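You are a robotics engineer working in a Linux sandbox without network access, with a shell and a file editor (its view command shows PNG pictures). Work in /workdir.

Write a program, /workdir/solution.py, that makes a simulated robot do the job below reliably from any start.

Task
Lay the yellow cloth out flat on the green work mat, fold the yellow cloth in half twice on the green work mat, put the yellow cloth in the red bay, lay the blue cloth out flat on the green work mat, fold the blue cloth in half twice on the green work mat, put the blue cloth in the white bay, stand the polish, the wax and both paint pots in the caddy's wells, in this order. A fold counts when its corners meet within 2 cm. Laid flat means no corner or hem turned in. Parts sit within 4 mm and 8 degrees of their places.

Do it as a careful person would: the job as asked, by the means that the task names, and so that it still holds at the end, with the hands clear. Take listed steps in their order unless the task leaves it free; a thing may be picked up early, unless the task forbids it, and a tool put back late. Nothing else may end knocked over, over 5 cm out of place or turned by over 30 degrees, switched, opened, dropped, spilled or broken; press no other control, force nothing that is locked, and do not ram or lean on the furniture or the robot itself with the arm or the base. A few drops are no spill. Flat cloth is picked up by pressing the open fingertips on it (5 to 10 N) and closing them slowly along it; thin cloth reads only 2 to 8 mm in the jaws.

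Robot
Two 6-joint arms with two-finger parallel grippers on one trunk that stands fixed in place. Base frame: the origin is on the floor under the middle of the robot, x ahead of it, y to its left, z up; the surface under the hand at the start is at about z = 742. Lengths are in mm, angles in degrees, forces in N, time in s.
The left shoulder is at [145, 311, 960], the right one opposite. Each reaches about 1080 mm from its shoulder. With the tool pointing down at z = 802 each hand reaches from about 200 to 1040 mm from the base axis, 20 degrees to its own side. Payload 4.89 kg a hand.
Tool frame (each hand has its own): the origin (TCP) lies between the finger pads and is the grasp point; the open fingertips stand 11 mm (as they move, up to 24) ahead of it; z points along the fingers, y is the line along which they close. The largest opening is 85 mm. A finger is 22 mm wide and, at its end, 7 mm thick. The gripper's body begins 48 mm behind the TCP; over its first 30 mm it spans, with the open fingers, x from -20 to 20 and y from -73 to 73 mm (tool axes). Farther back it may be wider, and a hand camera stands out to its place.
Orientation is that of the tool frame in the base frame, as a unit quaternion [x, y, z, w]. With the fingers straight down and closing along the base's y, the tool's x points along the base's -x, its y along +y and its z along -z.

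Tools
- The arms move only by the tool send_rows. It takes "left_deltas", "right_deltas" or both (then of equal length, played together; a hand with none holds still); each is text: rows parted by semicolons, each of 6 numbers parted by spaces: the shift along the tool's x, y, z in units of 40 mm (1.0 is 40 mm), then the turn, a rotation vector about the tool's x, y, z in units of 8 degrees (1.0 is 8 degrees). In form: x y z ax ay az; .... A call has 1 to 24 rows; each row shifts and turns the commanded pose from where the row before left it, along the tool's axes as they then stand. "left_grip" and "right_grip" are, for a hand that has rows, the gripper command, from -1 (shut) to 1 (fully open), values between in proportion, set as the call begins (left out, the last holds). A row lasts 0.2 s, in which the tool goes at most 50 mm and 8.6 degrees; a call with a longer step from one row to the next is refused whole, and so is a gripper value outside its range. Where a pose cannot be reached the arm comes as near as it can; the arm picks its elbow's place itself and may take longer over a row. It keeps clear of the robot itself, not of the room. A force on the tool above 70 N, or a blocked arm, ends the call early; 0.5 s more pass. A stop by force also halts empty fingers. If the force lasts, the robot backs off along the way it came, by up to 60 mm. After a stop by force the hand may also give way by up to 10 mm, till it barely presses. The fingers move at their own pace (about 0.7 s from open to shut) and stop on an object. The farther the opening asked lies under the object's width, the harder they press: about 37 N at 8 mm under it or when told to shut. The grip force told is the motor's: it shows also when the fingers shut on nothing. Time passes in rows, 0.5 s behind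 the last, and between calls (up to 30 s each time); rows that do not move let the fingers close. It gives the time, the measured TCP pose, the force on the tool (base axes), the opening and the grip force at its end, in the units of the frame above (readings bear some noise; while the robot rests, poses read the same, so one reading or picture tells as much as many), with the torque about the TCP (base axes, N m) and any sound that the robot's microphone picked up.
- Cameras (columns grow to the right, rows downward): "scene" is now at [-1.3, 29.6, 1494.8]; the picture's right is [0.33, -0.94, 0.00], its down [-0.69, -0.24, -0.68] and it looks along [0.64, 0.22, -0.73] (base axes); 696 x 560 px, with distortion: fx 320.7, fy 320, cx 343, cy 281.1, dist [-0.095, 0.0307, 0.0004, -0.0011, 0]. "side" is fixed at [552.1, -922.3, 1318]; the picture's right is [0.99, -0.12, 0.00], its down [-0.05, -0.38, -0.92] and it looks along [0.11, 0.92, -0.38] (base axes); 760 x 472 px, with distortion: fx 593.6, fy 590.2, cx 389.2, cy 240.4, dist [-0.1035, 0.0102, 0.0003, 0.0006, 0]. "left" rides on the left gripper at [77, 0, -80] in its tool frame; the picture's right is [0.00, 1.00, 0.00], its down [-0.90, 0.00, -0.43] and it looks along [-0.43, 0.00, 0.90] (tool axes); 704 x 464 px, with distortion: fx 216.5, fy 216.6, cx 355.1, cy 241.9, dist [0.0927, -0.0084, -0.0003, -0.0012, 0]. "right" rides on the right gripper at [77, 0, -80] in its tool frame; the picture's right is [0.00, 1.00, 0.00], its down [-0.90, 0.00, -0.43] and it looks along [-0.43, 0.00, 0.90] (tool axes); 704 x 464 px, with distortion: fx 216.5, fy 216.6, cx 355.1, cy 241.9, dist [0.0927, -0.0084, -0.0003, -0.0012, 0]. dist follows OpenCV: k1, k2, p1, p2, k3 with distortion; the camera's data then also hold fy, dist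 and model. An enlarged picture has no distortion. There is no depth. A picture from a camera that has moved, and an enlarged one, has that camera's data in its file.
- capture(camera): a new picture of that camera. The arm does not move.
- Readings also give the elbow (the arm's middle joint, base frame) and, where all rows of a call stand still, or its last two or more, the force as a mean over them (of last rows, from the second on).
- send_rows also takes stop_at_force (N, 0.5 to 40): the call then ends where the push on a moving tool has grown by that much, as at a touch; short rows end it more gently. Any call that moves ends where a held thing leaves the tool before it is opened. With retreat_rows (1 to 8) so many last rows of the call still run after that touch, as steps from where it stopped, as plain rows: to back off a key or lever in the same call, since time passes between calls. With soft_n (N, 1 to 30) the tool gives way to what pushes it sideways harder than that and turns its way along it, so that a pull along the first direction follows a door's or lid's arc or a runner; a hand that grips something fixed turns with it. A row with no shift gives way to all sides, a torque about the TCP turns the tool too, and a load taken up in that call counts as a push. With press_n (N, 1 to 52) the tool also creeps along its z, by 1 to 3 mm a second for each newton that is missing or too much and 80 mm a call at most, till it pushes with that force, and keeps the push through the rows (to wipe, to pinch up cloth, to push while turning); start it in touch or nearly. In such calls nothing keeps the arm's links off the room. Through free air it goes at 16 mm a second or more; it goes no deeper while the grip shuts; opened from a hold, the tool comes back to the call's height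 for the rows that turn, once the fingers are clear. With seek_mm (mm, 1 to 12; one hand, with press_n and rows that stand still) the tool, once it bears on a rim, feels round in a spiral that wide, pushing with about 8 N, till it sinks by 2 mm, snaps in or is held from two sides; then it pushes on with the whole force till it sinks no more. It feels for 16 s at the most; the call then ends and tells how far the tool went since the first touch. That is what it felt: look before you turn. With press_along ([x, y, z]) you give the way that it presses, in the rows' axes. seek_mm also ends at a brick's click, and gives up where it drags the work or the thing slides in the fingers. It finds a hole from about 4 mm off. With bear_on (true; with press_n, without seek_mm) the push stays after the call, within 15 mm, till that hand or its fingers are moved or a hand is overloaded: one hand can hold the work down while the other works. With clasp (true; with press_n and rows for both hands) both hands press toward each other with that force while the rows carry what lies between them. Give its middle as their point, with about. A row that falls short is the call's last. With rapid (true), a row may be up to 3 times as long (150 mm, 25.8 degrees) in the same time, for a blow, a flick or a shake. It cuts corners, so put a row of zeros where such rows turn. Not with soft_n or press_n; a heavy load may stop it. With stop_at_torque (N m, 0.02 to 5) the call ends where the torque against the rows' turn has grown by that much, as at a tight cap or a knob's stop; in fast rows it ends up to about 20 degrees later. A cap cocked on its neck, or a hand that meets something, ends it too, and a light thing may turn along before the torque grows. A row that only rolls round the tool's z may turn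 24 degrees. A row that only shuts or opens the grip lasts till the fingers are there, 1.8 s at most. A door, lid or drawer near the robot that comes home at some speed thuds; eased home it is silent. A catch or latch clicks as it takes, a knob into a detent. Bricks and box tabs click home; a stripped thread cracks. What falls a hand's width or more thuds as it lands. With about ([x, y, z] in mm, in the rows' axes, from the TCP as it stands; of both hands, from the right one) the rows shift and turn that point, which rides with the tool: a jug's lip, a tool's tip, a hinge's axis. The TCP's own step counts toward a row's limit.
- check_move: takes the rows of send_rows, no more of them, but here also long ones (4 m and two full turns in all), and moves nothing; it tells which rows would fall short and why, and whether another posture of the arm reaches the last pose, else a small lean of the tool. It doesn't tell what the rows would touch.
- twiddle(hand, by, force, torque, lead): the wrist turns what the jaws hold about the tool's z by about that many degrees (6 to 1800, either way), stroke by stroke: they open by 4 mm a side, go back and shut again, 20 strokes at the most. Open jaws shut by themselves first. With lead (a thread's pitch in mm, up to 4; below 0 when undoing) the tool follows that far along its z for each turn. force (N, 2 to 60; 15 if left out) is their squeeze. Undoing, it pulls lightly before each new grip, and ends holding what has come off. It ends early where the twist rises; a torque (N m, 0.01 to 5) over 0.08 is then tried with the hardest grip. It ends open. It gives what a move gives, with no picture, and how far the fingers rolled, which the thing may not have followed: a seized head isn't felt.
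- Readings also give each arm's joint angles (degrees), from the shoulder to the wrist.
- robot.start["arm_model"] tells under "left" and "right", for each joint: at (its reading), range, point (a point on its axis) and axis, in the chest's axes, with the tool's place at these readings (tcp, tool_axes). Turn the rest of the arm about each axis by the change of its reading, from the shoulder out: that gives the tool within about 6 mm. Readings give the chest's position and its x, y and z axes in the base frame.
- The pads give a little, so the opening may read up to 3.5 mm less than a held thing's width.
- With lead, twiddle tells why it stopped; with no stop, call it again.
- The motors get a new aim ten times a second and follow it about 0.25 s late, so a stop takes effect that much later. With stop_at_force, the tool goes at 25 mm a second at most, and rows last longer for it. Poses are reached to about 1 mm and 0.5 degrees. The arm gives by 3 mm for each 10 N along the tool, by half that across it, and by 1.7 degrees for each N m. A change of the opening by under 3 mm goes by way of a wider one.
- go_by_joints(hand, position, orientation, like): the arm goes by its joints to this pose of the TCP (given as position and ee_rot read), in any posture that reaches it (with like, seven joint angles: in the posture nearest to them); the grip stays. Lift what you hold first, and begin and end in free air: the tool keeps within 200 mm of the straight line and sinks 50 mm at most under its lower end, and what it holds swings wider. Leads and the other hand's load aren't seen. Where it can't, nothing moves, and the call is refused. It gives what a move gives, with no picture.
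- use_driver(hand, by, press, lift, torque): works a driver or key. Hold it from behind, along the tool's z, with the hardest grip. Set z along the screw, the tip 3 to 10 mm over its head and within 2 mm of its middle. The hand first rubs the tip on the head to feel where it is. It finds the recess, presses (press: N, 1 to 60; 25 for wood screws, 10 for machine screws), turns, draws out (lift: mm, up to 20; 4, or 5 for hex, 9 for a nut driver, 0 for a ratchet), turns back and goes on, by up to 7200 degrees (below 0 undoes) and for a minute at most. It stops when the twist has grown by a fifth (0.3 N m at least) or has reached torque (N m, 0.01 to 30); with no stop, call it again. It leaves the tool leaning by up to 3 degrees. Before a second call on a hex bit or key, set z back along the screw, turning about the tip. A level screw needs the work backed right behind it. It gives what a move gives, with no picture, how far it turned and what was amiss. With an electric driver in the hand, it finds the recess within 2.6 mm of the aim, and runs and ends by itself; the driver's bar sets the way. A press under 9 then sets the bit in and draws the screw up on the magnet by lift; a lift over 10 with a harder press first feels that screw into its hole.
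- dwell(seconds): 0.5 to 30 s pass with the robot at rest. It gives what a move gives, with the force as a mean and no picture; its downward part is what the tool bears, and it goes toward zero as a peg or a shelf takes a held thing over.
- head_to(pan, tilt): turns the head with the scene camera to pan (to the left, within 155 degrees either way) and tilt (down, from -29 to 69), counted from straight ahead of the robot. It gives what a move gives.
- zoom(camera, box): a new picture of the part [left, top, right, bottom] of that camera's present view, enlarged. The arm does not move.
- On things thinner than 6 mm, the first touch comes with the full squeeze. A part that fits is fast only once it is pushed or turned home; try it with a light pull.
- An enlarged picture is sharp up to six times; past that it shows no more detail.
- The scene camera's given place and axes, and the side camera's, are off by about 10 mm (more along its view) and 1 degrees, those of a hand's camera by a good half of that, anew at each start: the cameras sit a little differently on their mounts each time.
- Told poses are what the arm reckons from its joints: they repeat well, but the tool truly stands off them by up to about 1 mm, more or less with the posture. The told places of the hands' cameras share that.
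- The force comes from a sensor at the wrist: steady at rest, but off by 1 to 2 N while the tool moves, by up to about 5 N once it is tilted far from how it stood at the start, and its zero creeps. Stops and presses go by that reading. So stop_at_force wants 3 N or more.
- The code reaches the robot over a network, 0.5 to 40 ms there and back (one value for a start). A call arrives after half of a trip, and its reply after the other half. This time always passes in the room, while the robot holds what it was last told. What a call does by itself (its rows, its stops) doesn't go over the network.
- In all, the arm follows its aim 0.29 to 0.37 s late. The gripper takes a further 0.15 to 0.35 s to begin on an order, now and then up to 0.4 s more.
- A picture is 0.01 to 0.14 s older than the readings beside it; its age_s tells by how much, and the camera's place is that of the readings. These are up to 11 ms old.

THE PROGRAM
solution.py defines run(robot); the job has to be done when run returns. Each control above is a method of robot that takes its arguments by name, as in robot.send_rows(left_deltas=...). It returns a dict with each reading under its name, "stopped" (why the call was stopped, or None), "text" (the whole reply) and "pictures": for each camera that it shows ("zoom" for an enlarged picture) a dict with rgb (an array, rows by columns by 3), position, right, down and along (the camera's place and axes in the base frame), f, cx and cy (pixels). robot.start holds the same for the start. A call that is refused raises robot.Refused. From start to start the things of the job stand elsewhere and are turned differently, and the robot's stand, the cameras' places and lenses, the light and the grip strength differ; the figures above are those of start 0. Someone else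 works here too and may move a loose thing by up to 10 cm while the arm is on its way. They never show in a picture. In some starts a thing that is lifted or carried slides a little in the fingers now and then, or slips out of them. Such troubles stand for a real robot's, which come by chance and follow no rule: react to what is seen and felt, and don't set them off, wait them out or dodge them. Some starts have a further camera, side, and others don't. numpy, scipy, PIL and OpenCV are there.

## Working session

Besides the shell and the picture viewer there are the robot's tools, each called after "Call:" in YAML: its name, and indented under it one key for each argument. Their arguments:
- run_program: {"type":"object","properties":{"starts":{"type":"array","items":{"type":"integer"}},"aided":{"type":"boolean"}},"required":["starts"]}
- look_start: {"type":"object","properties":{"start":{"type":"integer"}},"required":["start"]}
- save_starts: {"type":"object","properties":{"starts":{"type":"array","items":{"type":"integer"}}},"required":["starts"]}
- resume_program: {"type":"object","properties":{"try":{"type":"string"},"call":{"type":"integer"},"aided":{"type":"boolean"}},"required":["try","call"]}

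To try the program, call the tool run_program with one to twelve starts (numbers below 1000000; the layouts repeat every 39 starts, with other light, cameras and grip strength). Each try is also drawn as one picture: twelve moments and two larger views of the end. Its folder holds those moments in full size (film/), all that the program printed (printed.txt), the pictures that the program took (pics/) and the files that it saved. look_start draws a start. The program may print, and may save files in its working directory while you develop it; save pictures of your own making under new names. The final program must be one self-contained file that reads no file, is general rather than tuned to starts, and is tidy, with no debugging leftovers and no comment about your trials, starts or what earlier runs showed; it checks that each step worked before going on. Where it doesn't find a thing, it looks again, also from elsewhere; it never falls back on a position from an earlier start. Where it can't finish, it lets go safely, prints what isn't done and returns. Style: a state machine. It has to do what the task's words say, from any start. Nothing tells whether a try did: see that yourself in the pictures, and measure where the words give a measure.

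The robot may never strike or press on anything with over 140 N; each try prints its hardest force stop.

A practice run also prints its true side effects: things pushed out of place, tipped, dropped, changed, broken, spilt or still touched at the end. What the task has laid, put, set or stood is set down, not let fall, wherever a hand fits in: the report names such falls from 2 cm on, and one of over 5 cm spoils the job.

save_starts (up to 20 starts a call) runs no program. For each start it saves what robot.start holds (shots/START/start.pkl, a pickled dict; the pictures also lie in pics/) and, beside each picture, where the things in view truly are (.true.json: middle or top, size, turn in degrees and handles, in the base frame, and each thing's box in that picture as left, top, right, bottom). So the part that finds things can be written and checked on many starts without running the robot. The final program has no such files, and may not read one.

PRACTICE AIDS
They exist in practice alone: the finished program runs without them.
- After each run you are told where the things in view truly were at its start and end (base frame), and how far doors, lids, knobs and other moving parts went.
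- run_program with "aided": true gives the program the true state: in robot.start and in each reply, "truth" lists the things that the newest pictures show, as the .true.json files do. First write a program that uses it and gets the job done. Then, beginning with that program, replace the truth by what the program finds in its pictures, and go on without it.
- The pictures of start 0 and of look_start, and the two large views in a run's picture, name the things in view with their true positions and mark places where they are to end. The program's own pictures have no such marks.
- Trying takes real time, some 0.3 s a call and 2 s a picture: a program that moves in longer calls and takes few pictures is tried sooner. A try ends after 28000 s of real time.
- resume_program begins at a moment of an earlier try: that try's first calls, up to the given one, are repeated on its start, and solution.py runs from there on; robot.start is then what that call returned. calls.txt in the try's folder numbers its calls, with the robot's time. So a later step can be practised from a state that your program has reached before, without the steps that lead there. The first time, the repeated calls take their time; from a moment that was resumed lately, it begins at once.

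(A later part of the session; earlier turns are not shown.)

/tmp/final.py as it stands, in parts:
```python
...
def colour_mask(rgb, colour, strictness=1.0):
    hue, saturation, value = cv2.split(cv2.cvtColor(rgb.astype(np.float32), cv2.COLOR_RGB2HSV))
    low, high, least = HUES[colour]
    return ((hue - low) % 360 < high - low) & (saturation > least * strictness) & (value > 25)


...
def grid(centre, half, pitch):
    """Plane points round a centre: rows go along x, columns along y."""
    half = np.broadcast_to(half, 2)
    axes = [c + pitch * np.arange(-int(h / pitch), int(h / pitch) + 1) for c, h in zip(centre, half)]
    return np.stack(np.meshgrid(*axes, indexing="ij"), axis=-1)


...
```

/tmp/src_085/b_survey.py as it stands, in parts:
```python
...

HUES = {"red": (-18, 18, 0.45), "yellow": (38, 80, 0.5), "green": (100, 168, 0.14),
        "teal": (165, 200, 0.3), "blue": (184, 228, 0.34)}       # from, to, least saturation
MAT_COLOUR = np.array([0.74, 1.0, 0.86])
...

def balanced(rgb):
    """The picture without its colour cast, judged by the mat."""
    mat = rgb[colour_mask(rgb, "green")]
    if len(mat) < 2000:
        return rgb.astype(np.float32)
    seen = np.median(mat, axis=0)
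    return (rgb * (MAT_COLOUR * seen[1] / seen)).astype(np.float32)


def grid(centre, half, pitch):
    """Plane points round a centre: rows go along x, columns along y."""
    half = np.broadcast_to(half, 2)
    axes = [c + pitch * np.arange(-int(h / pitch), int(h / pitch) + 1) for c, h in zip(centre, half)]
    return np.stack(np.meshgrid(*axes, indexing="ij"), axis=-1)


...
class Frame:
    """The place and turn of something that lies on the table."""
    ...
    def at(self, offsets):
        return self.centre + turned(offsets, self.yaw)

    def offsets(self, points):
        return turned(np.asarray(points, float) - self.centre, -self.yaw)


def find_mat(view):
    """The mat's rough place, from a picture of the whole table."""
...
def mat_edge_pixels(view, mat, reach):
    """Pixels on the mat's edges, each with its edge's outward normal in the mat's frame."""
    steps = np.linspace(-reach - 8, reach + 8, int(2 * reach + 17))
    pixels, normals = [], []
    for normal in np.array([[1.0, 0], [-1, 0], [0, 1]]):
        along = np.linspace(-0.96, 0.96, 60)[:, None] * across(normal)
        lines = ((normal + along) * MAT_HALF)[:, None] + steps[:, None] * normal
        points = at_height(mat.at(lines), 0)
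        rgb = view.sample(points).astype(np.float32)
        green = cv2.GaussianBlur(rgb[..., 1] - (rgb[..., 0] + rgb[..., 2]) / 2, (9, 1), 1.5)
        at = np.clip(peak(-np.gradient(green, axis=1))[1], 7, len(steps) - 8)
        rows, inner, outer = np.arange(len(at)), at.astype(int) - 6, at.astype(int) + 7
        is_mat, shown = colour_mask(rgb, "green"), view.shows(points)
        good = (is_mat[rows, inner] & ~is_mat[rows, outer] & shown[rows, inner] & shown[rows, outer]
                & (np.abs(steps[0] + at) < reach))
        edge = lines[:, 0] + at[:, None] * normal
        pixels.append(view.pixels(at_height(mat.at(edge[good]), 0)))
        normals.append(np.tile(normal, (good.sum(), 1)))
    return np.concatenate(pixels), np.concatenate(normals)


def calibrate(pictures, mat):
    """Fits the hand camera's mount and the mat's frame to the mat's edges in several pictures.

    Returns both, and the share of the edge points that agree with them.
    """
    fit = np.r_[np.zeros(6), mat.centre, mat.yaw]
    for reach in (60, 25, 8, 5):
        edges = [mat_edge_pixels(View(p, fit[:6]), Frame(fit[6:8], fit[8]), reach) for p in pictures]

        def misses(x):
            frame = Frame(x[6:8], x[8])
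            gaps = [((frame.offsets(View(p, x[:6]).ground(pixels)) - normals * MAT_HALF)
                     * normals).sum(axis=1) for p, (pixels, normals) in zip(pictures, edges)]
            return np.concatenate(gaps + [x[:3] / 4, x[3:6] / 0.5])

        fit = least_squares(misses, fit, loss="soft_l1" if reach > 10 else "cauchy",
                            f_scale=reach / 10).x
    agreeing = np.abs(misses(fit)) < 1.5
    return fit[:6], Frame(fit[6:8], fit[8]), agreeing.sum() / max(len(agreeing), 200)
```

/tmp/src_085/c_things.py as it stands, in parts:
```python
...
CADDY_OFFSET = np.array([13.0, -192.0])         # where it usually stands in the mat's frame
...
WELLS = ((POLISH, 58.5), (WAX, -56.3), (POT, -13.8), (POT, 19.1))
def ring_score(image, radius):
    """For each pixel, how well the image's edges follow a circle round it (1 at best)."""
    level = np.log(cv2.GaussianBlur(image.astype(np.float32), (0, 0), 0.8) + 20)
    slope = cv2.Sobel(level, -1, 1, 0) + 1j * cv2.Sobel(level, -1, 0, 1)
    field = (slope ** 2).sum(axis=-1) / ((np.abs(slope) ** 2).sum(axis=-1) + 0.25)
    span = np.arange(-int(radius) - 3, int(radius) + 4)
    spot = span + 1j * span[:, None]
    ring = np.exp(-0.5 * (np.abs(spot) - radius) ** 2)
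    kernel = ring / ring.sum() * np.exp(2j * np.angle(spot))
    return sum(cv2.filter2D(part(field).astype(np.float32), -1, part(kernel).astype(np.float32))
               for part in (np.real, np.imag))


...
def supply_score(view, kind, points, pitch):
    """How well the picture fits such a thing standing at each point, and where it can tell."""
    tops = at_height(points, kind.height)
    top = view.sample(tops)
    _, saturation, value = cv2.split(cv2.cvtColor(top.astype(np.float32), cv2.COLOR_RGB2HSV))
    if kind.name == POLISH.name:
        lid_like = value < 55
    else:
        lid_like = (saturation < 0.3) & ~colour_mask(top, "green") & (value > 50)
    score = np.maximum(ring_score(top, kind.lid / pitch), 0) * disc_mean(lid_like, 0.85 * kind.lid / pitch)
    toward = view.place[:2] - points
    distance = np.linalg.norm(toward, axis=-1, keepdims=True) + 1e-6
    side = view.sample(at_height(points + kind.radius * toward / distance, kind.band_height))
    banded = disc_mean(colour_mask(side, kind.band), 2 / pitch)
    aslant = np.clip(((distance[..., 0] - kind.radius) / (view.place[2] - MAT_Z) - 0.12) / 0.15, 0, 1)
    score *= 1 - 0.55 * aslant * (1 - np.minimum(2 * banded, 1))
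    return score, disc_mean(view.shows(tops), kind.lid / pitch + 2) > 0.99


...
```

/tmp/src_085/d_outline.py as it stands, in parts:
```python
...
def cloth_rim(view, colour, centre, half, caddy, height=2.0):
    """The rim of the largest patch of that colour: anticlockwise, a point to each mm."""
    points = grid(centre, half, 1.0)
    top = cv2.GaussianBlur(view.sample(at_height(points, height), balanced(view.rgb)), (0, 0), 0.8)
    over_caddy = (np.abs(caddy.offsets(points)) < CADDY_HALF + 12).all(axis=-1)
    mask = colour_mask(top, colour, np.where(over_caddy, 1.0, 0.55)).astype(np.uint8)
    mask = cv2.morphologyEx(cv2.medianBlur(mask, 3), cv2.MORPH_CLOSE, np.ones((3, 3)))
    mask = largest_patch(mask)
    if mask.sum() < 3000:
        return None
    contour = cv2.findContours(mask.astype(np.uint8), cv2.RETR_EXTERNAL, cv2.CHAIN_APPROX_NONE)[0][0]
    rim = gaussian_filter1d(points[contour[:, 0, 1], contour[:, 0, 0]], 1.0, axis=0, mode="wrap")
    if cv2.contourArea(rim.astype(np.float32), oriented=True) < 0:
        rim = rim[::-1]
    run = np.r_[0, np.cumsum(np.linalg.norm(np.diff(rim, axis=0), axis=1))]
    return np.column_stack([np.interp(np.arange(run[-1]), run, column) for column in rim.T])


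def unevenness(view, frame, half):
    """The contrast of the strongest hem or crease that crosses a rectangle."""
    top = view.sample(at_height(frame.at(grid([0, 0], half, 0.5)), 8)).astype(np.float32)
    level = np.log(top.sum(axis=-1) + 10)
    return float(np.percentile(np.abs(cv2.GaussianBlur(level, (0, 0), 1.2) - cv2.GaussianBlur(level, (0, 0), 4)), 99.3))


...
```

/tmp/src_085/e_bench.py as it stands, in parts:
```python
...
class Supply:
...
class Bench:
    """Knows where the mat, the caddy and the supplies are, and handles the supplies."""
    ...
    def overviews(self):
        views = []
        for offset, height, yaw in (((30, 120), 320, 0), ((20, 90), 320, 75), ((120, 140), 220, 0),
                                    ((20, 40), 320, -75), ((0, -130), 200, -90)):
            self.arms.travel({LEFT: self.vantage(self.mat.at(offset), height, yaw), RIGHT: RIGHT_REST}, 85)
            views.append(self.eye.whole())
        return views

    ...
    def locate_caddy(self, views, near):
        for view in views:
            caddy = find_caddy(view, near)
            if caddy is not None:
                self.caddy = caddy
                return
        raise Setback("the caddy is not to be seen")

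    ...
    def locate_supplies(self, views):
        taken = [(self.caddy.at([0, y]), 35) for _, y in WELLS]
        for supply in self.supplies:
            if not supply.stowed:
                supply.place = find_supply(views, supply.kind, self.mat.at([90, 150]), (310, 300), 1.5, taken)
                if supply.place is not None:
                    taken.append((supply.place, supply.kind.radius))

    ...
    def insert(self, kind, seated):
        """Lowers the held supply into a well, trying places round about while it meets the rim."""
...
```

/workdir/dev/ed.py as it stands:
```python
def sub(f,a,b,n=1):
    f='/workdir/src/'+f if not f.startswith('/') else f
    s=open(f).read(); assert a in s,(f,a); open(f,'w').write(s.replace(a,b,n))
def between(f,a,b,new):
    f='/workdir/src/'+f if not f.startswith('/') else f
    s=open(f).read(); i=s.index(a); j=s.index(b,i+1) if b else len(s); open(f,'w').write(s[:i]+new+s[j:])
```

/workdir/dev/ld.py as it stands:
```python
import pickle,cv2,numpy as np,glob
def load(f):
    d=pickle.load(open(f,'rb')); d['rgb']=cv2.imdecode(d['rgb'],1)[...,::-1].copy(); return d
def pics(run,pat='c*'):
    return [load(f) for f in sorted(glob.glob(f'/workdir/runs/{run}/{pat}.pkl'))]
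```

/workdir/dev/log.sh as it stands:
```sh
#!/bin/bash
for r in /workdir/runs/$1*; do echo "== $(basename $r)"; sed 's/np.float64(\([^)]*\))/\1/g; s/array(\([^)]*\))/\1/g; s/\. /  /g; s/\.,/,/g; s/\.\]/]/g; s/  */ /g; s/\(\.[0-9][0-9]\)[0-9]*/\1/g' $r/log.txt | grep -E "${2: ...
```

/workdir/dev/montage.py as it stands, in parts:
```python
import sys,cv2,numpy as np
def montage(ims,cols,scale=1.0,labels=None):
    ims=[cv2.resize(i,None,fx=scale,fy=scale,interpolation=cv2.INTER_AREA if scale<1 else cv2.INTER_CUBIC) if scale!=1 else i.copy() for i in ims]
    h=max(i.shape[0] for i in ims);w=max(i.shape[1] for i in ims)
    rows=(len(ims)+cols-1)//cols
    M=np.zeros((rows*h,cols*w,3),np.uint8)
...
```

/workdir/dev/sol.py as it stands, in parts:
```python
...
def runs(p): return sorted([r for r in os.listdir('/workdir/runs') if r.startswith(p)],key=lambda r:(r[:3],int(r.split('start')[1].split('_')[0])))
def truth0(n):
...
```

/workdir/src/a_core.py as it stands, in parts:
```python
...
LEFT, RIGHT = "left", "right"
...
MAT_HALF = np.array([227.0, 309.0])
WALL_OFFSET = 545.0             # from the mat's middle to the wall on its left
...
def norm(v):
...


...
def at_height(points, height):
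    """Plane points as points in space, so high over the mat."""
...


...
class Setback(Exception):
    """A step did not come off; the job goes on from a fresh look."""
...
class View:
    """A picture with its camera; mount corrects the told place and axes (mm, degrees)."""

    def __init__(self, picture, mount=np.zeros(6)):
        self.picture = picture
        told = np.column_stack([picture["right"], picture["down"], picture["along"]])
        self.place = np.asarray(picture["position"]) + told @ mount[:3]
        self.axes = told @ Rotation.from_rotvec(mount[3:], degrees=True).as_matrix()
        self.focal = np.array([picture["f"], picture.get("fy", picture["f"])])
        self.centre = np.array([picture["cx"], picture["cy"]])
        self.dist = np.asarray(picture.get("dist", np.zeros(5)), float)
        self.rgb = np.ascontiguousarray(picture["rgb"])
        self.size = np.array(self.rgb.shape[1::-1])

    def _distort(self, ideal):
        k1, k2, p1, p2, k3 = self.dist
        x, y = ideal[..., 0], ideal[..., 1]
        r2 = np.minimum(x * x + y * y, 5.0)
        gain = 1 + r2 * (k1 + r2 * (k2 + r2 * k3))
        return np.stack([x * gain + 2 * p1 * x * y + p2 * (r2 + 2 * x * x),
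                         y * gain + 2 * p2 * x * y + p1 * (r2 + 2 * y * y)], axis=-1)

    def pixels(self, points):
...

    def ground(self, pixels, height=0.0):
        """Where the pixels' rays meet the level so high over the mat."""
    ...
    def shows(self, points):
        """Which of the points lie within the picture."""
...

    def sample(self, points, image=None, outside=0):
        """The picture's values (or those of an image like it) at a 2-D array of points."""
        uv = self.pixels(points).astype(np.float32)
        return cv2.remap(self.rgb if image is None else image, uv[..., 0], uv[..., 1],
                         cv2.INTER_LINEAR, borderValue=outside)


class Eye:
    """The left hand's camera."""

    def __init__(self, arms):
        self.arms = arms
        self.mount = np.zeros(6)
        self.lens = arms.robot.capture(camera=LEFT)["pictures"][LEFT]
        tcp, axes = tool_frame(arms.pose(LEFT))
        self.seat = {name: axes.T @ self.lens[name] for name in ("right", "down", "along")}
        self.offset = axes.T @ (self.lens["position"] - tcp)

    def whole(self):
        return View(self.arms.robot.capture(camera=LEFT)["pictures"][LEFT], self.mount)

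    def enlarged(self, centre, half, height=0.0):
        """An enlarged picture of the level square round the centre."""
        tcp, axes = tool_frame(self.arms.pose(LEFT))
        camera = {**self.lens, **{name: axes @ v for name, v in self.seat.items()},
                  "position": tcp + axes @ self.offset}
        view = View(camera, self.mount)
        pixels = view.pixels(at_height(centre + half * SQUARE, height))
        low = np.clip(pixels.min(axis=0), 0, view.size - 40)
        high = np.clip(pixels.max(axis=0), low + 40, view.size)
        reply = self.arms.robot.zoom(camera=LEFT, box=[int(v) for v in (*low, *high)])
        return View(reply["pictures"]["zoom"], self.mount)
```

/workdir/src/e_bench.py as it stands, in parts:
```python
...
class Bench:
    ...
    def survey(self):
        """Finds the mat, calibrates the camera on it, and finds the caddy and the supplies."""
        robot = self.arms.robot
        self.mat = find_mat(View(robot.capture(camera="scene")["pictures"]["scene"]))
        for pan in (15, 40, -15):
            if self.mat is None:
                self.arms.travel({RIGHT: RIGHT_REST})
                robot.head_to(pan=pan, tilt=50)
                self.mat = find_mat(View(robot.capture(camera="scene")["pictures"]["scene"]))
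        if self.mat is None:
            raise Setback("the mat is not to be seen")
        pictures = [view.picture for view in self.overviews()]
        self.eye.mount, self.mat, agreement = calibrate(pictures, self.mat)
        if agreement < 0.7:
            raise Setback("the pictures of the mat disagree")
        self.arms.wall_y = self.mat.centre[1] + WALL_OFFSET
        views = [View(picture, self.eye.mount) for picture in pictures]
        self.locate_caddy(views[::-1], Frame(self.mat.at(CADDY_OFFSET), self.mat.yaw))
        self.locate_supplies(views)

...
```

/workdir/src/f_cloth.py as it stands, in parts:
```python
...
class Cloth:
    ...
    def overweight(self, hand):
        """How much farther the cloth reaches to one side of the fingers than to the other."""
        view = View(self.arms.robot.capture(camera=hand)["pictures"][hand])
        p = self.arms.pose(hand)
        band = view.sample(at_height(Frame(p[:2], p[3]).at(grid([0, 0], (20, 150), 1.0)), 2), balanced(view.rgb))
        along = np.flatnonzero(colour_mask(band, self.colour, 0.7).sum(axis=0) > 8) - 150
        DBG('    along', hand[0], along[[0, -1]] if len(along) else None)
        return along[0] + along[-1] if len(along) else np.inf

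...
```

View /tmp/m.png

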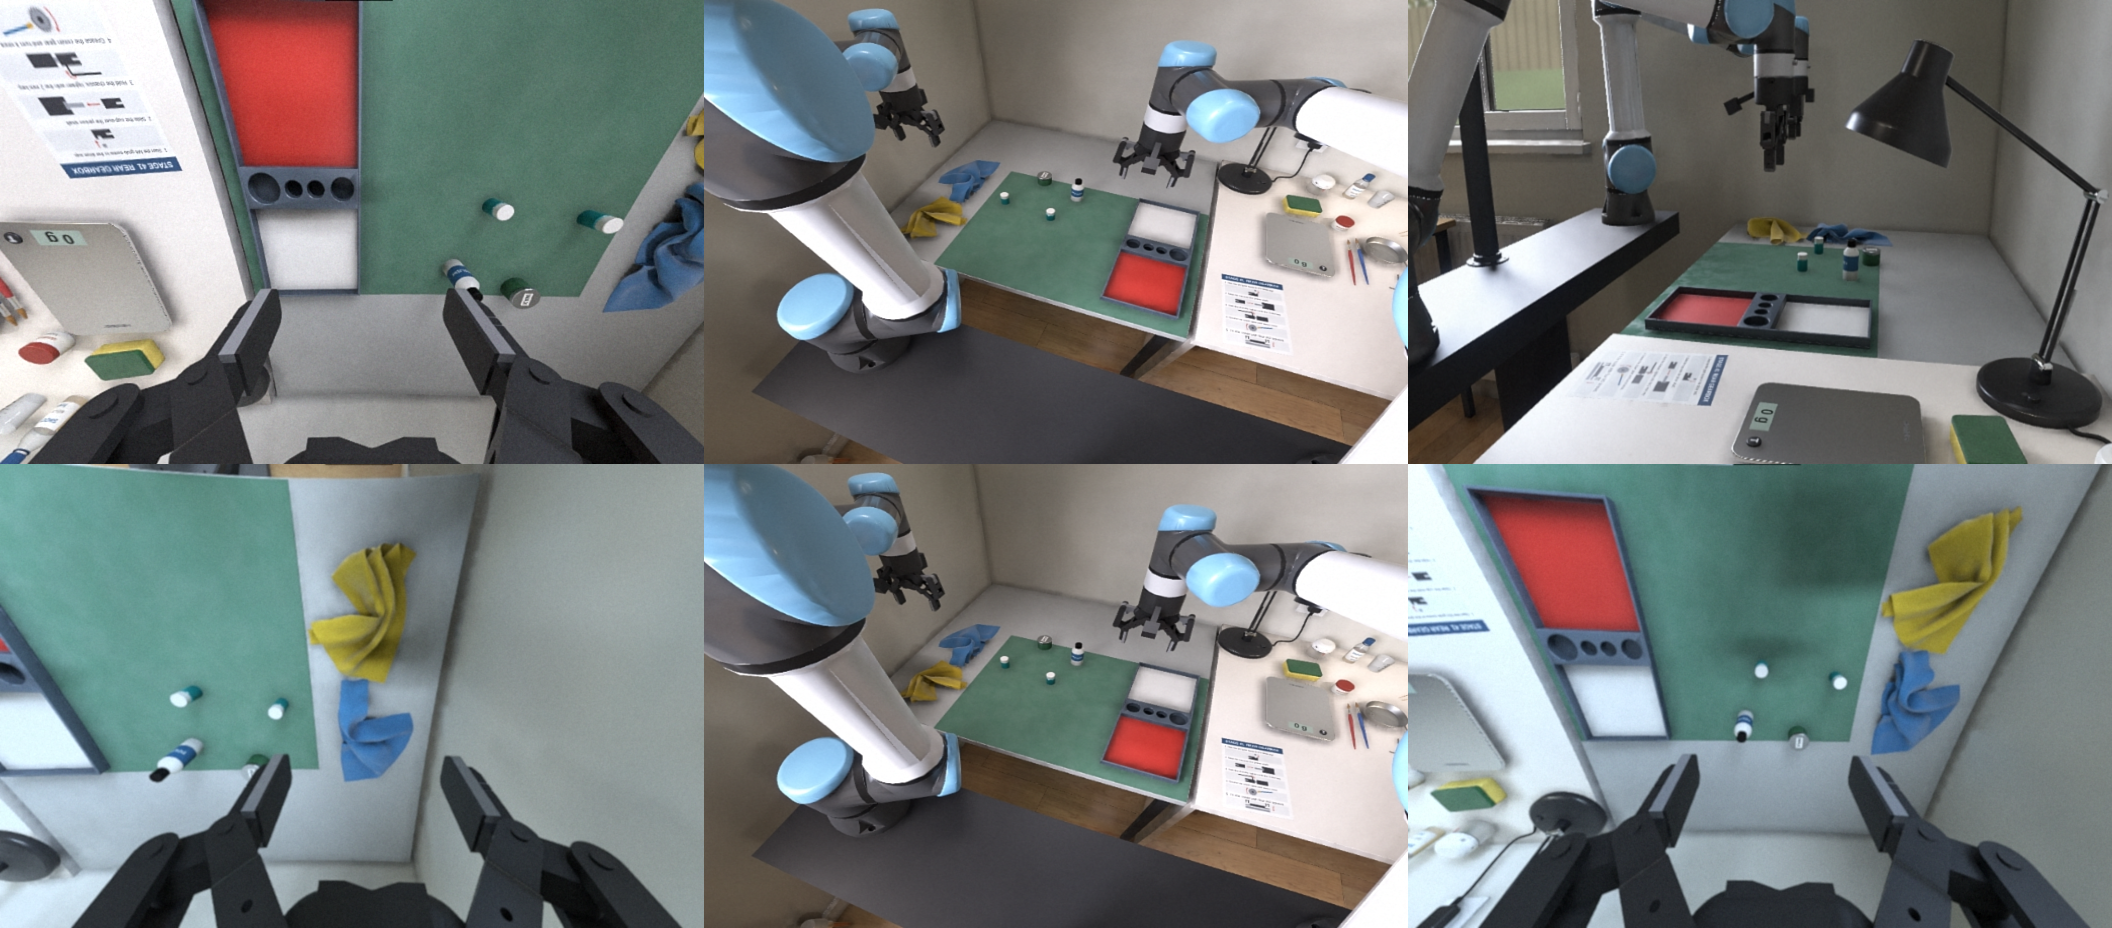

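Call:
save_starts:
  starts: [1000,1001,1002,1003,1004,1005,1006,1007,1008,1009,1010,1011,1012,1013,1014,1015,1016,1017,1018,1019]

```text
shots/1000: start.pkl, pics/000_scene.true.json, pics/000_right.true.json, pics/000_left.true.json, pics/000_side.true.json
shots/1001: start.pkl, pics/000_scene.true.json, pics/000_right.true.json, pics/000_left.true.json, pics/000_side.true.json
shots/1002: start.pkl, pics/000_scene.true.json, pics/000_right.true.json, pics/000_left.true.json, pics/000_side.true.json
shots/1003: start.pkl, pics/000_scene.true.json, pics/000_right.true.json, pics/000_left.true.json, pics/000_side.true.json
shots/1004: start.pkl, pics/000_scene.true.json, pics/000_right.true.json, pics/000_left.true.json, pics/000_side.true.json
shots/1005: start.pkl, pics/000_scene.true.json, pics/000_right.true.json, pics/000_left.true.json, pics/000_side.true.json
shots/1006: start.pkl, pics/000_scene.true.json, pics/000_right.true.json, pics/000_left.true.json, pics/000_side.true.json
shots/1007: start.pkl, pics/000_scene.true.json, pics/000_right.true.json, pics/000_left.true.json, pics/000_side.true.json
shots/1008: start.pkl, pics/000_scene.true.json, pics/000_right.true.json, pics/000_left.true.json, pics/000_side.true.json
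shots/1009: start.pkl, pics/000_scene.true.json, pics/000_right.true.json, pics/000_left.true.json, pics/000_side.true.json
shots/1010: start.pkl, pics/000_scene.true.json, pics/000_right.true.json, pics/000_left.true.json, pics/000_side.true.json
shots/1011: start.pkl, pics/000_scene.true.json, pics/000_right.true.json, pics/000_left.true.json, pics/000_side.true.json
shots/1012: start.pkl, pics/000_scene.true.json, pics/000_right.true.json, pics/000_left.true.json, pics/000_side.true.json
shots/1013: start.pkl, pics/000_scene.true.json, pics/000_right.true.json, pics/000_left.true.json, pics/000_side.true.json
shots/1014: start.pkl, pics/000_scene.true.json, pics/000_right.true.json, pics/000_left.true.json, pics/000_side.true.json
shots/1015: start.pkl, pics/000_scene.true.json, pics/000_right.true.json, pics/000_left.true.json, pics/000_side.true.json
shots/1016: start.pkl, pics/000_scene.true.json, pics/000_right.true.json, pics/000_left.true.json, pics/000_side.true.json
shots/1017: start.pkl, pics/000_scene.true.json, pics/000_right.true.json, pics/000_left.true.json, pics/000_side.true.json
shots/1018: start.pkl, pics/000_scene.true.json, pics/000_right.true.json, pics/000_left.true.json, pics/000_side.true.json
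shots/1019: start.pkl, pics/000_scene.true.json, pics/000_right.true.json, pics/000_left.true.json, pics/000_side.true.json
```

```bash
cd /workdir; ls shots | wc -l; ls shots/1000 shots/1000/pics
```

```text
59
shots/1000:
pics
start.pkl

shots/1000/pics:
000_left.json
000_left.png
000_left.true.json
000_right.json
000_right.png
000_right.true.json
000_scene.json
000_scene.png
000_scene.true.json
000_side.json
000_side.png
000_side.true.json
```

Call:
save_starts:
  starts: [1020,1021,1022,1023,1024,1025,1026,1027,1028,1029,1030,1031,1032,1033,1034,1035,1036,1037,1038,54]

```text
shots/1020: start.pkl, pics/000_scene.true.json, pics/000_right.true.json, pics/000_left.true.json, pics/000_side.true.json
shots/1021: start.pkl, pics/000_scene.true.json, pics/000_right.true.json, pics/000_left.true.json, pics/000_side.true.json
shots/1022: start.pkl, pics/000_scene.true.json, pics/000_right.true.json, pics/000_left.true.json, pics/000_side.true.json
shots/1023: start.pkl, pics/000_scene.true.json, pics/000_right.true.json, pics/000_left.true.json, pics/000_side.true.json
shots/1024: start.pkl, pics/000_scene.true.json, pics/000_right.true.json, pics/000_left.true.json, pics/000_side.true.json
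shots/1025: start.pkl, pics/000_scene.true.json, pics/000_right.true.json, pics/000_left.true.json, pics/000_side.true.json
shots/1026: start.pkl, pics/000_scene.true.json, pics/000_right.true.json, pics/000_left.true.json, pics/000_side.true.json
shots/1027: start.pkl, pics/000_scene.true.json, pics/000_right.true.json, pics/000_left.true.json, pics/000_side.true.json
shots/1028: start.pkl, pics/000_scene.true.json, pics/000_right.true.json, pics/000_left.true.json, pics/000_side.true.json
shots/1029: start.pkl, pics/000_scene.true.json, pics/000_right.true.json, pics/000_left.true.json, pics/000_side.true.json
shots/1030: start.pkl, pics/000_scene.true.json, pics/000_right.true.json, pics/000_left.true.json, pics/000_side.true.json
shots/1031: start.pkl, pics/000_scene.true.json, pics/000_right.true.json, pics/000_left.true.json, pics/000_side.true.json
shots/1032: start.pkl, pics/000_scene.true.json, pics/000_right.true.json, pics/000_left.true.json, pics/000_side.true.json
shots/1033: start.pkl, pics/000_scene.true.json, pics/000_right.true.json, pics/000_left.true.json, pics/000_side.true.json
shots/1034: start.pkl, pics/000_scene.true.json, pics/000_right.true.json, pics/000_left.true.json, pics/000_side.true.json
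shots/1035: start.pkl, pics/000_scene.true.json, pics/000_right.true.json, pics/000_left.true.json, pics/000_side.true.json
shots/1036: start.pkl, pics/000_scene.true.json, pics/000_right.true.json, pics/000_left.true.json, pics/000_side.true.json
shots/1037: start.pkl, pics/000_scene.true.json, pics/000_right.true.json, pics/000_left.true.json, pics/000_side.true.json
shots/1038: start.pkl, pics/000_scene.true.json, pics/000_right.true.json, pics/000_left.true.json, pics/000_side.true.json
shots/54: start.pkl, pics/000_scene.true.json, pics/000_right.true.json, pics/000_left.true.json, pics/000_side.true.json
```

```bash
cd /workdir; cat > /tmp/cast.py <<'E'
exec(open('/workdir/dev/sol.py').read())
rows=[]
def hsv(c): return cv2.cvtColor(np.float32(c)[None,None],cv2.COLOR_RGB2HSV)[0,0]
for n in sorted(map(int,os.listdir('/workdir/shots'))):
    S=pickle.load(open(f'/workdir/shots/{n}/start.pkl','rb')); T=truth0(n); m=np.array(T['green work mat']['top'][:2])
    for cam in ('left','right','scene'):
        v=View(S['pictures'][cam])
        g=at_height(grid(m+[-40,120],(150,150),5),0); ok=v.shows(g); c=v.sample(g)[ok]; c=c[colour_mask(c[None],'green',.5)[0]|colour_mask(c[None],'teal',.5)[0]]
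        g2=at_height(grid(m+[280,100],(30,200),5),0); c2=v.sample(g2)[v.shows(g2)]; c2=c2[c2.sum(1)>300]
        if len(c)<200 or len(c2)<50: continue
        a=np.median(c,0); b=np.median(c2,0)
        rows.append((n,cam,*a/a[1],a[1],*hsv(a)[:2],*b/b[1],b[1],*hsv(b)[:2]))
for cam in ('left','right','scene'):
    R=np.array([r[2:] for r in rows if r[1]==cam]); np.set_printoptions(precision=3)
    print(cam,len(R)); print(np.percentile(R,[0,5,50,95,100],axis=0))
print([r for r in rows if r[0]==54])
R=np.array([r[2:] for r in rows if r[1]!='scene']); print((R[:,:3]/R[:,6:9]).std(0),(R[:,:3]/R[:,6:9]).mean(0), R[:,:3].std(0))
E
python3 /tmp/cast.py
```

```text
left 79
[[  0.665   1.      0.788 126.    116.471   0.186   0.9     1.      0.901 140.      0.      0.005]
 [  0.702   1.      0.803 133.8   127.791   0.216   0.963   1.      0.907 167.     19.      0.012]
 [  0.745   1.      0.848 158.    144.      0.255   1.011   1.      0.959 193.     47.143   0.054]
 [  0.784   1.      0.897 182.1   157.607   0.298   1.056   1.      1.012 221.    240.4     0.14 ]
 [  0.825   1.      0.953 192.    171.579   0.335   1.09    1.      1.076 230.    348.      0.163]]
right 78
[[  0.676   1.      0.786  92.    117.692   0.195   0.935   1.      0.898 118.      0.      0.   ]
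 [  0.7     1.      0.8    97.7   128.073   0.228   0.967   1.      0.927 124.85    0.      0.008]
 [  0.737   1.      0.837 117.    142.918   0.263   1.014   1.      0.967 146.5    46.154   0.058]
 [  0.772   1.      0.881 140.05  154.867   0.3     1.067   1.      1.014 175.6   211.5     0.115]
 [  0.812   1.      0.936 177.    167.273   0.324   1.101   1.      1.074 233.    300.      0.175]]
scene 79
[[  0.664   1.      0.791  98.    125.806   0.223   0.789   1.      0.88  121.      0.      0.   ]
 [  0.699   1.      0.797 106.    128.311   0.234   0.968   1.      0.917 134.9    22.432   0.007]
 [  0.733   1.      0.832 125.    142.      0.267   1.008   1.      0.959 156.     48.      0.054]
 [  0.766   1.      0.883 154.    156.028   0.301   1.055   1.      1.013 188.1   222.      0.128]
 [  0.777   1.      0.903 165.    162.632   0.336   1.071   1.      1.041 206.    300.      0.211]]
[(54, 'left', np.float64(0.6647058823529411), np.float64(1.0), np.float64(0.9529411764705882), np.float64(170.0), np.float32(171.57895), np.float32(0.33529413), np.float64(0.9004739336492891), np.float64(1.0), np.float64(1.0758293838862558), np.float64(211.0), np.float32(205.94595), np.float32(0.16299559)), (54, 'right', np.float64(0.717948717948718), np.float64(1.0), np.float64(0.8803418803418803), np.float64(117.0), np.float32(154.54546), np.float32(0.2820513), np.float64(0.9931506849315068), np.float64(1.0), np.float64(1.0136986301369864), np.float64(146.0), np.float32(220.0), np.float32(0.02027027)), (54, 'scene', np.float64(0.7413793103448276), np.float64(1.0), np.float64(0.8706896551724138), np.float64(116.0), np.float32(150.0), np.float32(0.25862068), np.float64(1.0205479452054795), np.float64(1.0), np.float64(0.9931506849315068), np.float64(146.0), np.float32(15.0), np.float32(0.026845638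))]
[0.008 0.    0.012] [0.732 1.    0.875] [0.026 0.    0.031]
```

```bash
cd /workdir; cat > /tmp/cast2.py <<'E'
exec(open('/workdir/dev/sol.py').read())
HUES['green']=(95,184,.14); np.set_printoptions(precision=3)
for r in runs('086'):
    out=[]
    for f in sorted(glob.glob(f'/workdir/runs/{r}/c*.pkl'))[::2]:
        if not f.endswith(('left.pkl','zoom.pkl')): continue
        d=load(f)
        if d['tag'].startswith('t '): continue
        mat=d['rgb'][colour_mask(d['rgb'],'green')]
        if len(mat)>2000: s=np.median(mat,0); out.append([s[0]/s[1],s[2]/s[1],s[1],len(mat)/d['rgb'][...,0].size])
        else: out.append([np.nan]*3+[len(mat)/d['rgb'][...,0].size])
    out=np.array(out); print(r,len(out),np.nanmin(out,0),np.nanmedian(out,0),np.nanmax(out,0),np.isnan(out[:,0]).sum())
E
python3 /tmp/cast2.py
```

```text
086_start39 23 [  0.564   0.829 110.      0.   ] [  0.721   0.856 138.5     0.367] [  0.735   1.009 166.      0.729] 1
086_start42 26 [ 0.426  0.722 54.     0.   ] [  0.741   0.843 126.5     0.256] [  0.755   1.008 141.      0.742] 2
086_start43 142 [ 0.594  0.835 85.     0.   ] [  0.726   0.877 100.      0.426] [  0.741   1.013 155.      0.518] 1
086_start48 24 [ 0.562  0.836 73.     0.013] [  0.731   0.846 114.5     0.349] [  0.741   1.011 148.      0.743] 0
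086_start51 26 [ 0.481  0.79  54.     0.   ] [  0.787   0.823 128.      0.239] [  0.799   0.992 154.      0.745] 1
086_start54 95 [  0.645   0.934 107.      0.217] [  0.653   0.944 119.      0.24 ] [  0.667   0.959 168.      0.258] 0
086_start55 25 [ 0.573  0.788 99.     0.   ] [  0.751   0.827 135.      0.376] [  0.768   0.974 162.      0.735] 1
086_start59 25 [  0.576   0.783 101.      0.014] [  0.748   0.819 137.      0.388] [  0.758   0.983 161.      0.715] 0
086_start65 47 [ 0.579  0.755 94.     0.   ] [  0.72    0.859 125.      0.349] [  0.749   0.877 179.      0.743] 1
086_start67 21 [ 0.546  0.75  92.     0.   ] [  0.733   0.838 134.5     0.284] [  0.747   1.    163.      0.532] 1
086_start73 21 [  0.556   0.829 102.      0.014] [  0.775   0.853 136.      0.378] [  0.783   1.    165.      0.534] 0
086_start76 31 [ 0.43   0.857 63.     0.012] [  0.685   0.903 118.      0.369] [  0.73    1.023 161.      0.962] 0
```

```bash
cd /workdir; cat dev/ed.py; cat dev/mock.py; cat /tmp/t3.py; cat /tmp/t4.py; dev/log.sh 086_start73 . 160 70 | tail -32
```

```text
def sub(f,a,b,n=1):
    f='/workdir/src/'+f if not f.startswith('/') else f
    s=open(f).read(); assert a in s,(f,a); open(f,'w').write(s.replace(a,b,n))
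def between(f,a,b,new):
    f='/workdir/src/'+f if not f.startswith('/') else f
    s=open(f).read(); i=s.index(a); j=s.index(b,i+1) if b else len(s); open(f,'w').write(s[:i]+new+s[j:])
exec(open('/workdir/dev/sol.py').read())
DBG=lambda *a:None; TIPS=lambda *a:None; SPY=[type('S',(),{})()]
class MA(Arms):
    def __init__(s,m): s.wall_y=m[1]+545; s.aims={LEFT:pose([m[0],m[1]+100],300),RIGHT:pose([430,m[1]-420],200,50)}; s.rec=[]; s.readings={'time_s':0}; s.rapid=[]
    def width(s,h): return 2.0
    def force(s,h): return np.array([0,0,np.clip(6*(2.5-s.aims[h][2]),0,6)])
    def pose(s,h): return s.aims[h].copy()
    def _send(s,tracks,opening,options):
        if options.get('rapid'):
            r=np.array([[x.split() for x in t.split(';')] for t in Arms._deltas(tracks).values()],float); s.rapid.append((r.shape[1],round(np.linalg.norm(r[...,:3],axis=-1).max()*40),round(np.linalg.norm(r[...,3:],axis=-1).max()*8)))
        for i in range(1,len(next(iter(tracks.values())))):
            s.aims.update({h:t[i] for h,t in tracks.items()}); s.rec.append(dict(s.aims))
    def rep(s):
        R=s.rec; s.rec=[]; W=lambda p:(tool_frame(p)[0]-242*tool_frame(p)[1][:,2])
        return f"n{len(R)} gap {min(hand_gap(r) for r in R):.0f} bad {[sum(not s.reaches(h,r[h]) for r in R) for h in HANDS]} st {[round(max(arm_shape(h,r[h])[1] for r in R)) for h in HANDS]} wx {min(W(r[RIGHT])[0] for r in R):.0f}"
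def world(m):
    A=MA(m); B=Bench.__new__(Bench); B.arms=A; B.mat=Frame(m); B.caddy=Frame(np.add(m,CADDY_OFFSET)); B.supplies=[]; return A,B
def rect(c,half,yaw=0):
    k=Frame(c,yaw).at(SQUARE*half); return Outline(np.vstack([np.linspace(a,b,int(norm(b-a)),endpoint=False) for a,b in zip(k,np.roll(k,-1,0))]))
MATS=[(490,95),(490,195),(490,295),(540,145),(540,245),(590,195),(640,45),(640,195),(640,245),(690,195),(740,145)]
exec(open('/workdir/dev/mock.py').read()); SLOW=False
for m in MATS:
    A,B=world(m); C=Cloth(B,'yellow'); out=[]
    def tr(n,f):
        try: f(); r=A.rep().split(' st ')[0]; out.append(n+' '+r.split(' ',1)[1].replace('bad [0, 0]',''))
        except Setback as e: out.append(n+' FAIL'); A.rec=[]
        A.aims={LEFT:pose([m[0],m[1]+100],300),RIGHT:B.aside()}
    for i in range(4):
        C.outline=rect(C.home().centre,127); C.outline.gaps[i]=16; tr(f'b{i}',lambda:C.glide(C.brink()))
    g=C.brink(); C.outline=rect(g.centre,127,44); C.outline.gaps[2]=16; tr('to',C.turn_out)
    C.outline=rect(C.home().centre,127,44); tr('h+',lambda:C.glide(C.home())); C.outline=rect(C.home().centre,127,-44); tr('h-',lambda:C.glide(C.home()))
    for d in (-1,1):
        k=Frame(C.home().centre).at(SQUARE*125+[[0,-5*d],[0,5*d],[0,5*d],[0,-5*d]]); C.outline=Outline(np.vstack([np.linspace(a,b,int(norm(b-a)),endpoint=False) for a,b in zip(k,np.roll(k,-1,0))])); tr('st',C.stretch)
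    C.overweight=lambda h:0; C.outline=rect(C.home().centre,127); tr('f1',C.fold_once)
    C.outline=rect(B.caddy.at([max(78,624-B.caddy.centre[0])-63,250]),64); tr('pa',C.put_away)
    print(m,' | '.join(out).replace('gap ',''))
exec(open('/workdir/dev/mock.py').read()); SLOW=False
def quad(k): return Outline(np.vstack([np.linspace(a,b,int(norm(b-a)),endpoint=False) for a,b in zip(k,np.roll(k,-1,0))]))
for m in MATS:
    A,B=world(m); C=Cloth(B,'yellow'); out=[]
    def tr(n,f):
        try: f(); r=A.rep().split(' st ')[0]; out.append(n+' '+r.split(' ',1)[1].replace('bad [0, 0]','')+''.join(map(str,A.rapid)))
        except Setback as e: out.append(n+' FAIL'); A.rec=[]
        A.aims={LEFT:pose([m[0],m[1]+100],300),RIGHT:B.aside()}; A.rapid=[]
    for pr in ((2,0),(3,1),(2,1),(3,0),(2,3),(1,0)):
        C.outline=rect(C.home().centre,125); k=C.outline.corners; sh=8*unit(k[pr[0]]-k[pr[1]]); tr('%d%d'%pr,lambda:C.slide(pr,{h:OUTWARD[h]*sh for h in HANDS}))
    for sense in (1,-1):
        C.outline=rect(C.home().centre,125); c=C.home().centre
        tr('sp',lambda:C.spread({LEFT:pose(c+[100*sense,108],0,-90),RIGHT:pose(c+[100*sense,-108],0,90)},sense))
    C.overweight=lambda h:0; C.outline=rect(C.home().centre,127); tr('f1',C.fold_once)
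    C.outline=rect(B.mat.at([0,250]),70); tr('as',C.set_aside)
    print(m,' | '.join(out).replace('gap ',''))
[250 487s] shut ('r', 706, 0, 1.8, 6.73, 3.1)
[256 503s] Y check_bay > check_bay 0.25 [123 124 130 127] [2 1 2 3] u2.9 T 0.25 15
[256 503s] bay ([-65.2, -63.2], [63.8, 64.8])
[258 507s] B inspect > trail 0.32 T 0.31 
[264 522s] shut ('l', 636, 0, -0.5, 6.51, 2.3)
[271 540s] B inspect > spread 0.51 T 0.5 
[280 561s] shut ('l', 383, 0, 1.4, 5.59, 2.1) ('r', 722, 0, 1.8, 7.23, 3.6)
[283 570s] pull 259 1.60
[283 570s] drawn 217 259 1.60 [2.1, 2.3]
[285 574s] swing 0.8
[291 582s] B inspect > spread 0.78 T 0.75 
[299 601s] shut ('l', 431, 0, 1.2, 7.63, 2.3) ('r', 623, 0, 1.9, 7.92, 3.6)
[302 609s] pull 249 1.65
[302 609s] drawn 226 249 1.65 [2.3, 2.1]
[304 613s] swing 0.7
[308 620s] B inspect > spread 0.59 T 0.56 
[316 639s] shut ('l', 363, 0, 2.2, 5.86, 2.3) ('r', 767, 0, 2.1, 5.61, 4.4)
[319 648s] pull 245 1.73
[319 648s] drawn 194 245 1.73 [2.3, 2.7]
[321 652s] swing 0.6
[327 660s] B inspect > spread 0.74 T 0.71 
[335 679s] shut ('l', 436, 0, 1.5, 7.47, 2.7) ('r', 621, 0, 1.8, 7.77, 4.0)
[338 688s] pull 246 1.46
[338 688s] drawn 224 246 1.46 [2.1, 1.7]
[340 691s] swing 0.7
[344 698s] B inspect > spread 0.72 T 0.69 
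[352 718s] shut ('l', 517, 0, 1.3, 7.73, 2.3) ('r', 748, 0, 2.1, 6.81, 4.4)
[355 727s] pull 255 2.13
[355 727s] drawn 212 255 2.13 [2.1, 2.1]
[357 731s] swing 0.8
[361 738s] B inspect > spread 0.65 T 0.61 
[370 758s] shut ('l', 340, 0, 1.4, 6.65, 2.3) ('r', 699, 0, 1.3, 8.04, 2.7)
```

```bash
cd /workdir; cp -r src /tmp/src_090; cat > /tmp/e.py <<'E'
import sys; sys.path.insert(0,'/workdir/dev')
from ed import *
sub('a_core.py','''    """A picture with its camera; mount corrects the told place and axes (mm, degrees)."""

    def __init__(self, picture, mount=np.zeros(6)):''','''    """A picture with its camera; mount corrects the told place and axes (mm, degrees), gains the colours."""

    def __init__(self, picture, mount=np.zeros(6), gains=None):''')
sub('a_core.py','''        self.rgb = np.ascontiguousarray(picture["rgb"])
''','''        self.gains = colour_gains(picture["rgb"]) if gains is None else gains
        self.rgb = np.ascontiguousarray(picture["rgb"] * self.gains, np.float32)
''')
between('a_core.py','    def sample(self, points, image','\n\nclass Eye','''    def sample(self, points):
        """The picture's colours at a 2-D array of points."""
        uv = self.pixels(points).astype(np.float32)
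        return cv2.remap(self.rgb, uv[..., 0], uv[..., 1], cv2.INTER_LINEAR)
''')
sub('a_core.py','''        self.mount = np.zeros(6)
        self.lens''','''        self.mount, self.gains = np.zeros(6), None
        self.lens''')
sub('a_core.py','''["pictures"][LEFT], self.mount)''','''["pictures"][LEFT], self.mount, self.gains)''')
sub('a_core.py','''View(camera, self.mount)''','''View(camera, self.mount, self.gains)''')
sub('a_core.py','''["zoom"], self.mount)''','''["zoom"], self.mount, self.gains)''')
sub('b_survey.py','''"teal": (165, 200, 0.3), "blue": (184, 228, 0.34)}       # from, to, least saturation''','''"greenish": (95, 186, 0.14), "teal": (165, 200, 0.3), "blue": (184, 228, 0.34)}''')
sub('b_survey.py','HUES = {','# Each colour\'s range of hues and its least saturation.\nHUES = {')
between('b_survey.py','def balanced','\n\ndef grid','''def colour_gains(rgb):
    """The factors that take a picture's colour cast away, judged by the mat."""
    mat = rgb[colour_mask(rgb, "greenish")]
    seen = np.median(mat, axis=0) if len(mat) > 2000 else MAT_COLOUR
    return MAT_COLOUR * seen[1] / seen
''')
sub('b_survey.py','rgb = view.sample(points).astype(np.float32)','rgb = view.sample(points)')
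between('b_survey.py','def calibrate','        fit = least_squares','''def calibrate(views, mat):
    """Fits the hand camera's mount and the mat's frame to the mat's edges in several pictures.

    Returns both, and the share of the edge points that agree with them.
    """
    fit = np.r_[np.zeros(6), mat.centre, mat.yaw]
    for reach in (60, 25, 8, 5):
        edges = [mat_edge_pixels(view.mounted(fit[:6]), Frame(fit[6:8], fit[8]), reach) for view in views]

        def misses(x):
            frame = Frame(x[6:8], x[8])
            gaps = [((frame.offsets(view.mounted(x[:6]).ground(pixels)) - normals * MAT_HALF)
                     * normals).sum(axis=1) for view, (pixels, normals) in zip(views, edges)]
            return np.concatenate(gaps + [x[:3] / 4, x[3:6] / 0.5])

''')
between('a_core.py','        self.picture = picture\n','        self.focal','''        self.picture = picture
        self.place = self.axes = None
''')
sub('a_core.py','''        self.size = np.array(self.rgb.shape[1::-1])
''','''        self.size = np.array(self.rgb.shape[1::-1])
        self.mounted(mount)

    def mounted(self, mount):
        """Sets the camera on its mount anew; returns the view."""
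        told = np.column_stack([self.picture[name] for name in ("right", "down", "along")])
        self.place = np.asarray(self.picture["position"]) + told @ mount[:3]
        self.axes = told @ Rotation.from_rotvec(mount[3:], degrees=True).as_matrix()
        return self
''')
between('e_bench.py','        pictures = [view.picture','        self.locate_caddy(views[::-1]','''        views = self.overviews()
        self.eye.mount, self.mat, agreement = calibrate(views, self.mat)
        if agreement < 0.7:
            raise Setback("the pictures of the mat disagree")
        self.eye.gains = np.median([view.gains for view in views], axis=0)
        self.arms.wall_y = self.mat.centre[1] + WALL_OFFSET
        views = [view.mounted(self.eye.mount) for view in views]
''')
sub('d_outline.py','view.sample(at_height(points, height), balanced(view.rgb))','view.sample(at_height(points, height))')
sub('d_outline.py','0.5)), 8)).astype(np.float32)','0.5)), 8))')
sub('f_cloth.py',', 2), balanced(view.rgb))',', 2))')
sub('c_things.py','cv2.cvtColor(top.astype(np.float32), cv2','cv2.cvtColor(top, cv2')
sub('c_things.py','image.astype(np.float32), (0, 0)','image, (0, 0)')
E
python3 /tmp/e.py; grep -n "balanced\|\.picture" src/*.py
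cat > /tmp/sv.py <<'E'
exec(open('/workdir/dev/sol.py').read())
np.set_printoptions(precision=1)
for r in runs(sys.argv[1]):
    n=int(r.split('start')[1].split('_')[0]); T=truth0(n); m=np.array(T['green work mat']['top'][:2])
    P=[load(f) for f in sorted(glob.glob(f'/workdir/runs/{r}/c00[01]*.pkl')) if int(f.split('/c')[-1][:4]) in range(2,13)]
    mat=find_mat(View(P[0])); e0=mat.centre-m; views=[View(p) for p in P[1:6]]
    mount,mat,ag=calibrate(views,mat); views=[v.mounted(mount) for v in views]
    B=Bench.__new__(Bench); B.mat=mat; B.supplies=[Supply(k,y) for k,y in WELLS]; B.locate_caddy(views[::-1],Frame(mat.at(CADDY_OFFSET),mat.yaw)); B.locate_supplies(views)
    tr=[T['polish' if 'polish' in T else [k for k in T if 'polish' in k and 'caddy' not in k][0]]['centre'][:2],T[[k for k in T if 'wax' in k][0]]['centre'][:2]]+[p['centre'][:2] for p in T['pots']]
    print(n,e0,mat.centre-m,round(ag,2),B.caddy.centre-T['polishing caddy']['centre'][:2],[None if s.place is None else round(min(norm(s.place-t) for t in tr),1) for s in B.supplies],(views[0].gains*100).round())
E
python3 /tmp/sv.py 086
```

```text
src/a_core.py:283:        self.picture = picture
src/a_core.py:295:        told = np.column_stack([self.picture[name] for name in ("right", "down", "along")])
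src/a_core.py:296:        self.place = np.asarray(self.picture["position"]) + told @ mount[:3]
39 [-10.  10.] [-0.9  0.1] 1.0 [-2.2  2.7] [1.8, 1.0, 1.5, 3.0] [102. 100. 101.]
42 [10.4 -4.2] [0.4 0.4] 1.0 [0.6 1.8] [1.4, 1.0, 1.6, 0.9] [100. 100. 103.]
43 [-19. -17.] [ 0.1 -0.3] 0.99 [-0.9  1.5] [2.3, 0.3, 0.5, 2.1] [101. 100. 100.]
48 [-2.5  5. ] [-3.   0.7] 0.99 [-1.4  4. ] [5.2, 3.8, 3.6, 4.9] [101. 100. 102.]
51 [-3. 11.] [-0.8 -1.6] 0.99 [-1.8  1.2] [2.1, 1.1, 1.2, 2.7] [ 93. 100. 104.]
54 [-17.5   0. ] [ 1.6 -1.1] 0.97 [0.5 0.6] [0.8, 1.6, 1.0, 2.2] [113. 100.  91.]
55 [ 20.8 -24.7] [-0.2 -0.8] 1.0 [-1.   1.2] [1.1, 1.3, 0.9, 2.6] [ 99. 100. 104.]
59 [12.5 -1.4] [ 1.1 -0.6] 1.0 [0.6 1.6] [1.0, 1.1, 1.9, 1.5] [ 99. 100. 106.]
65 [25.  5.] [-1.8  0.4] 0.99 [0.8 4.5] [2.4, 3.5, 2.2, 3.4] [103. 100.  99.]
67 [11.8 -2.6] [ 0.3 -0.4] 1.0 [-0.8  1.1] [2.2, 0.8, 0.7, 1.7] [101. 100. 103.]
73 [-5.8  0.8] [-0.1 -0.2] 1.0 [-1.3  1.5] [2.4, 0.8, 1.0, 1.8] [ 96. 100. 101.]
76 [-37.5 -15. ] [-1.5 -1.2] 0.99 [-2.6  0.7] [3.2, 1.6, 1.8, 3.7] [107. 100.  95.]
```

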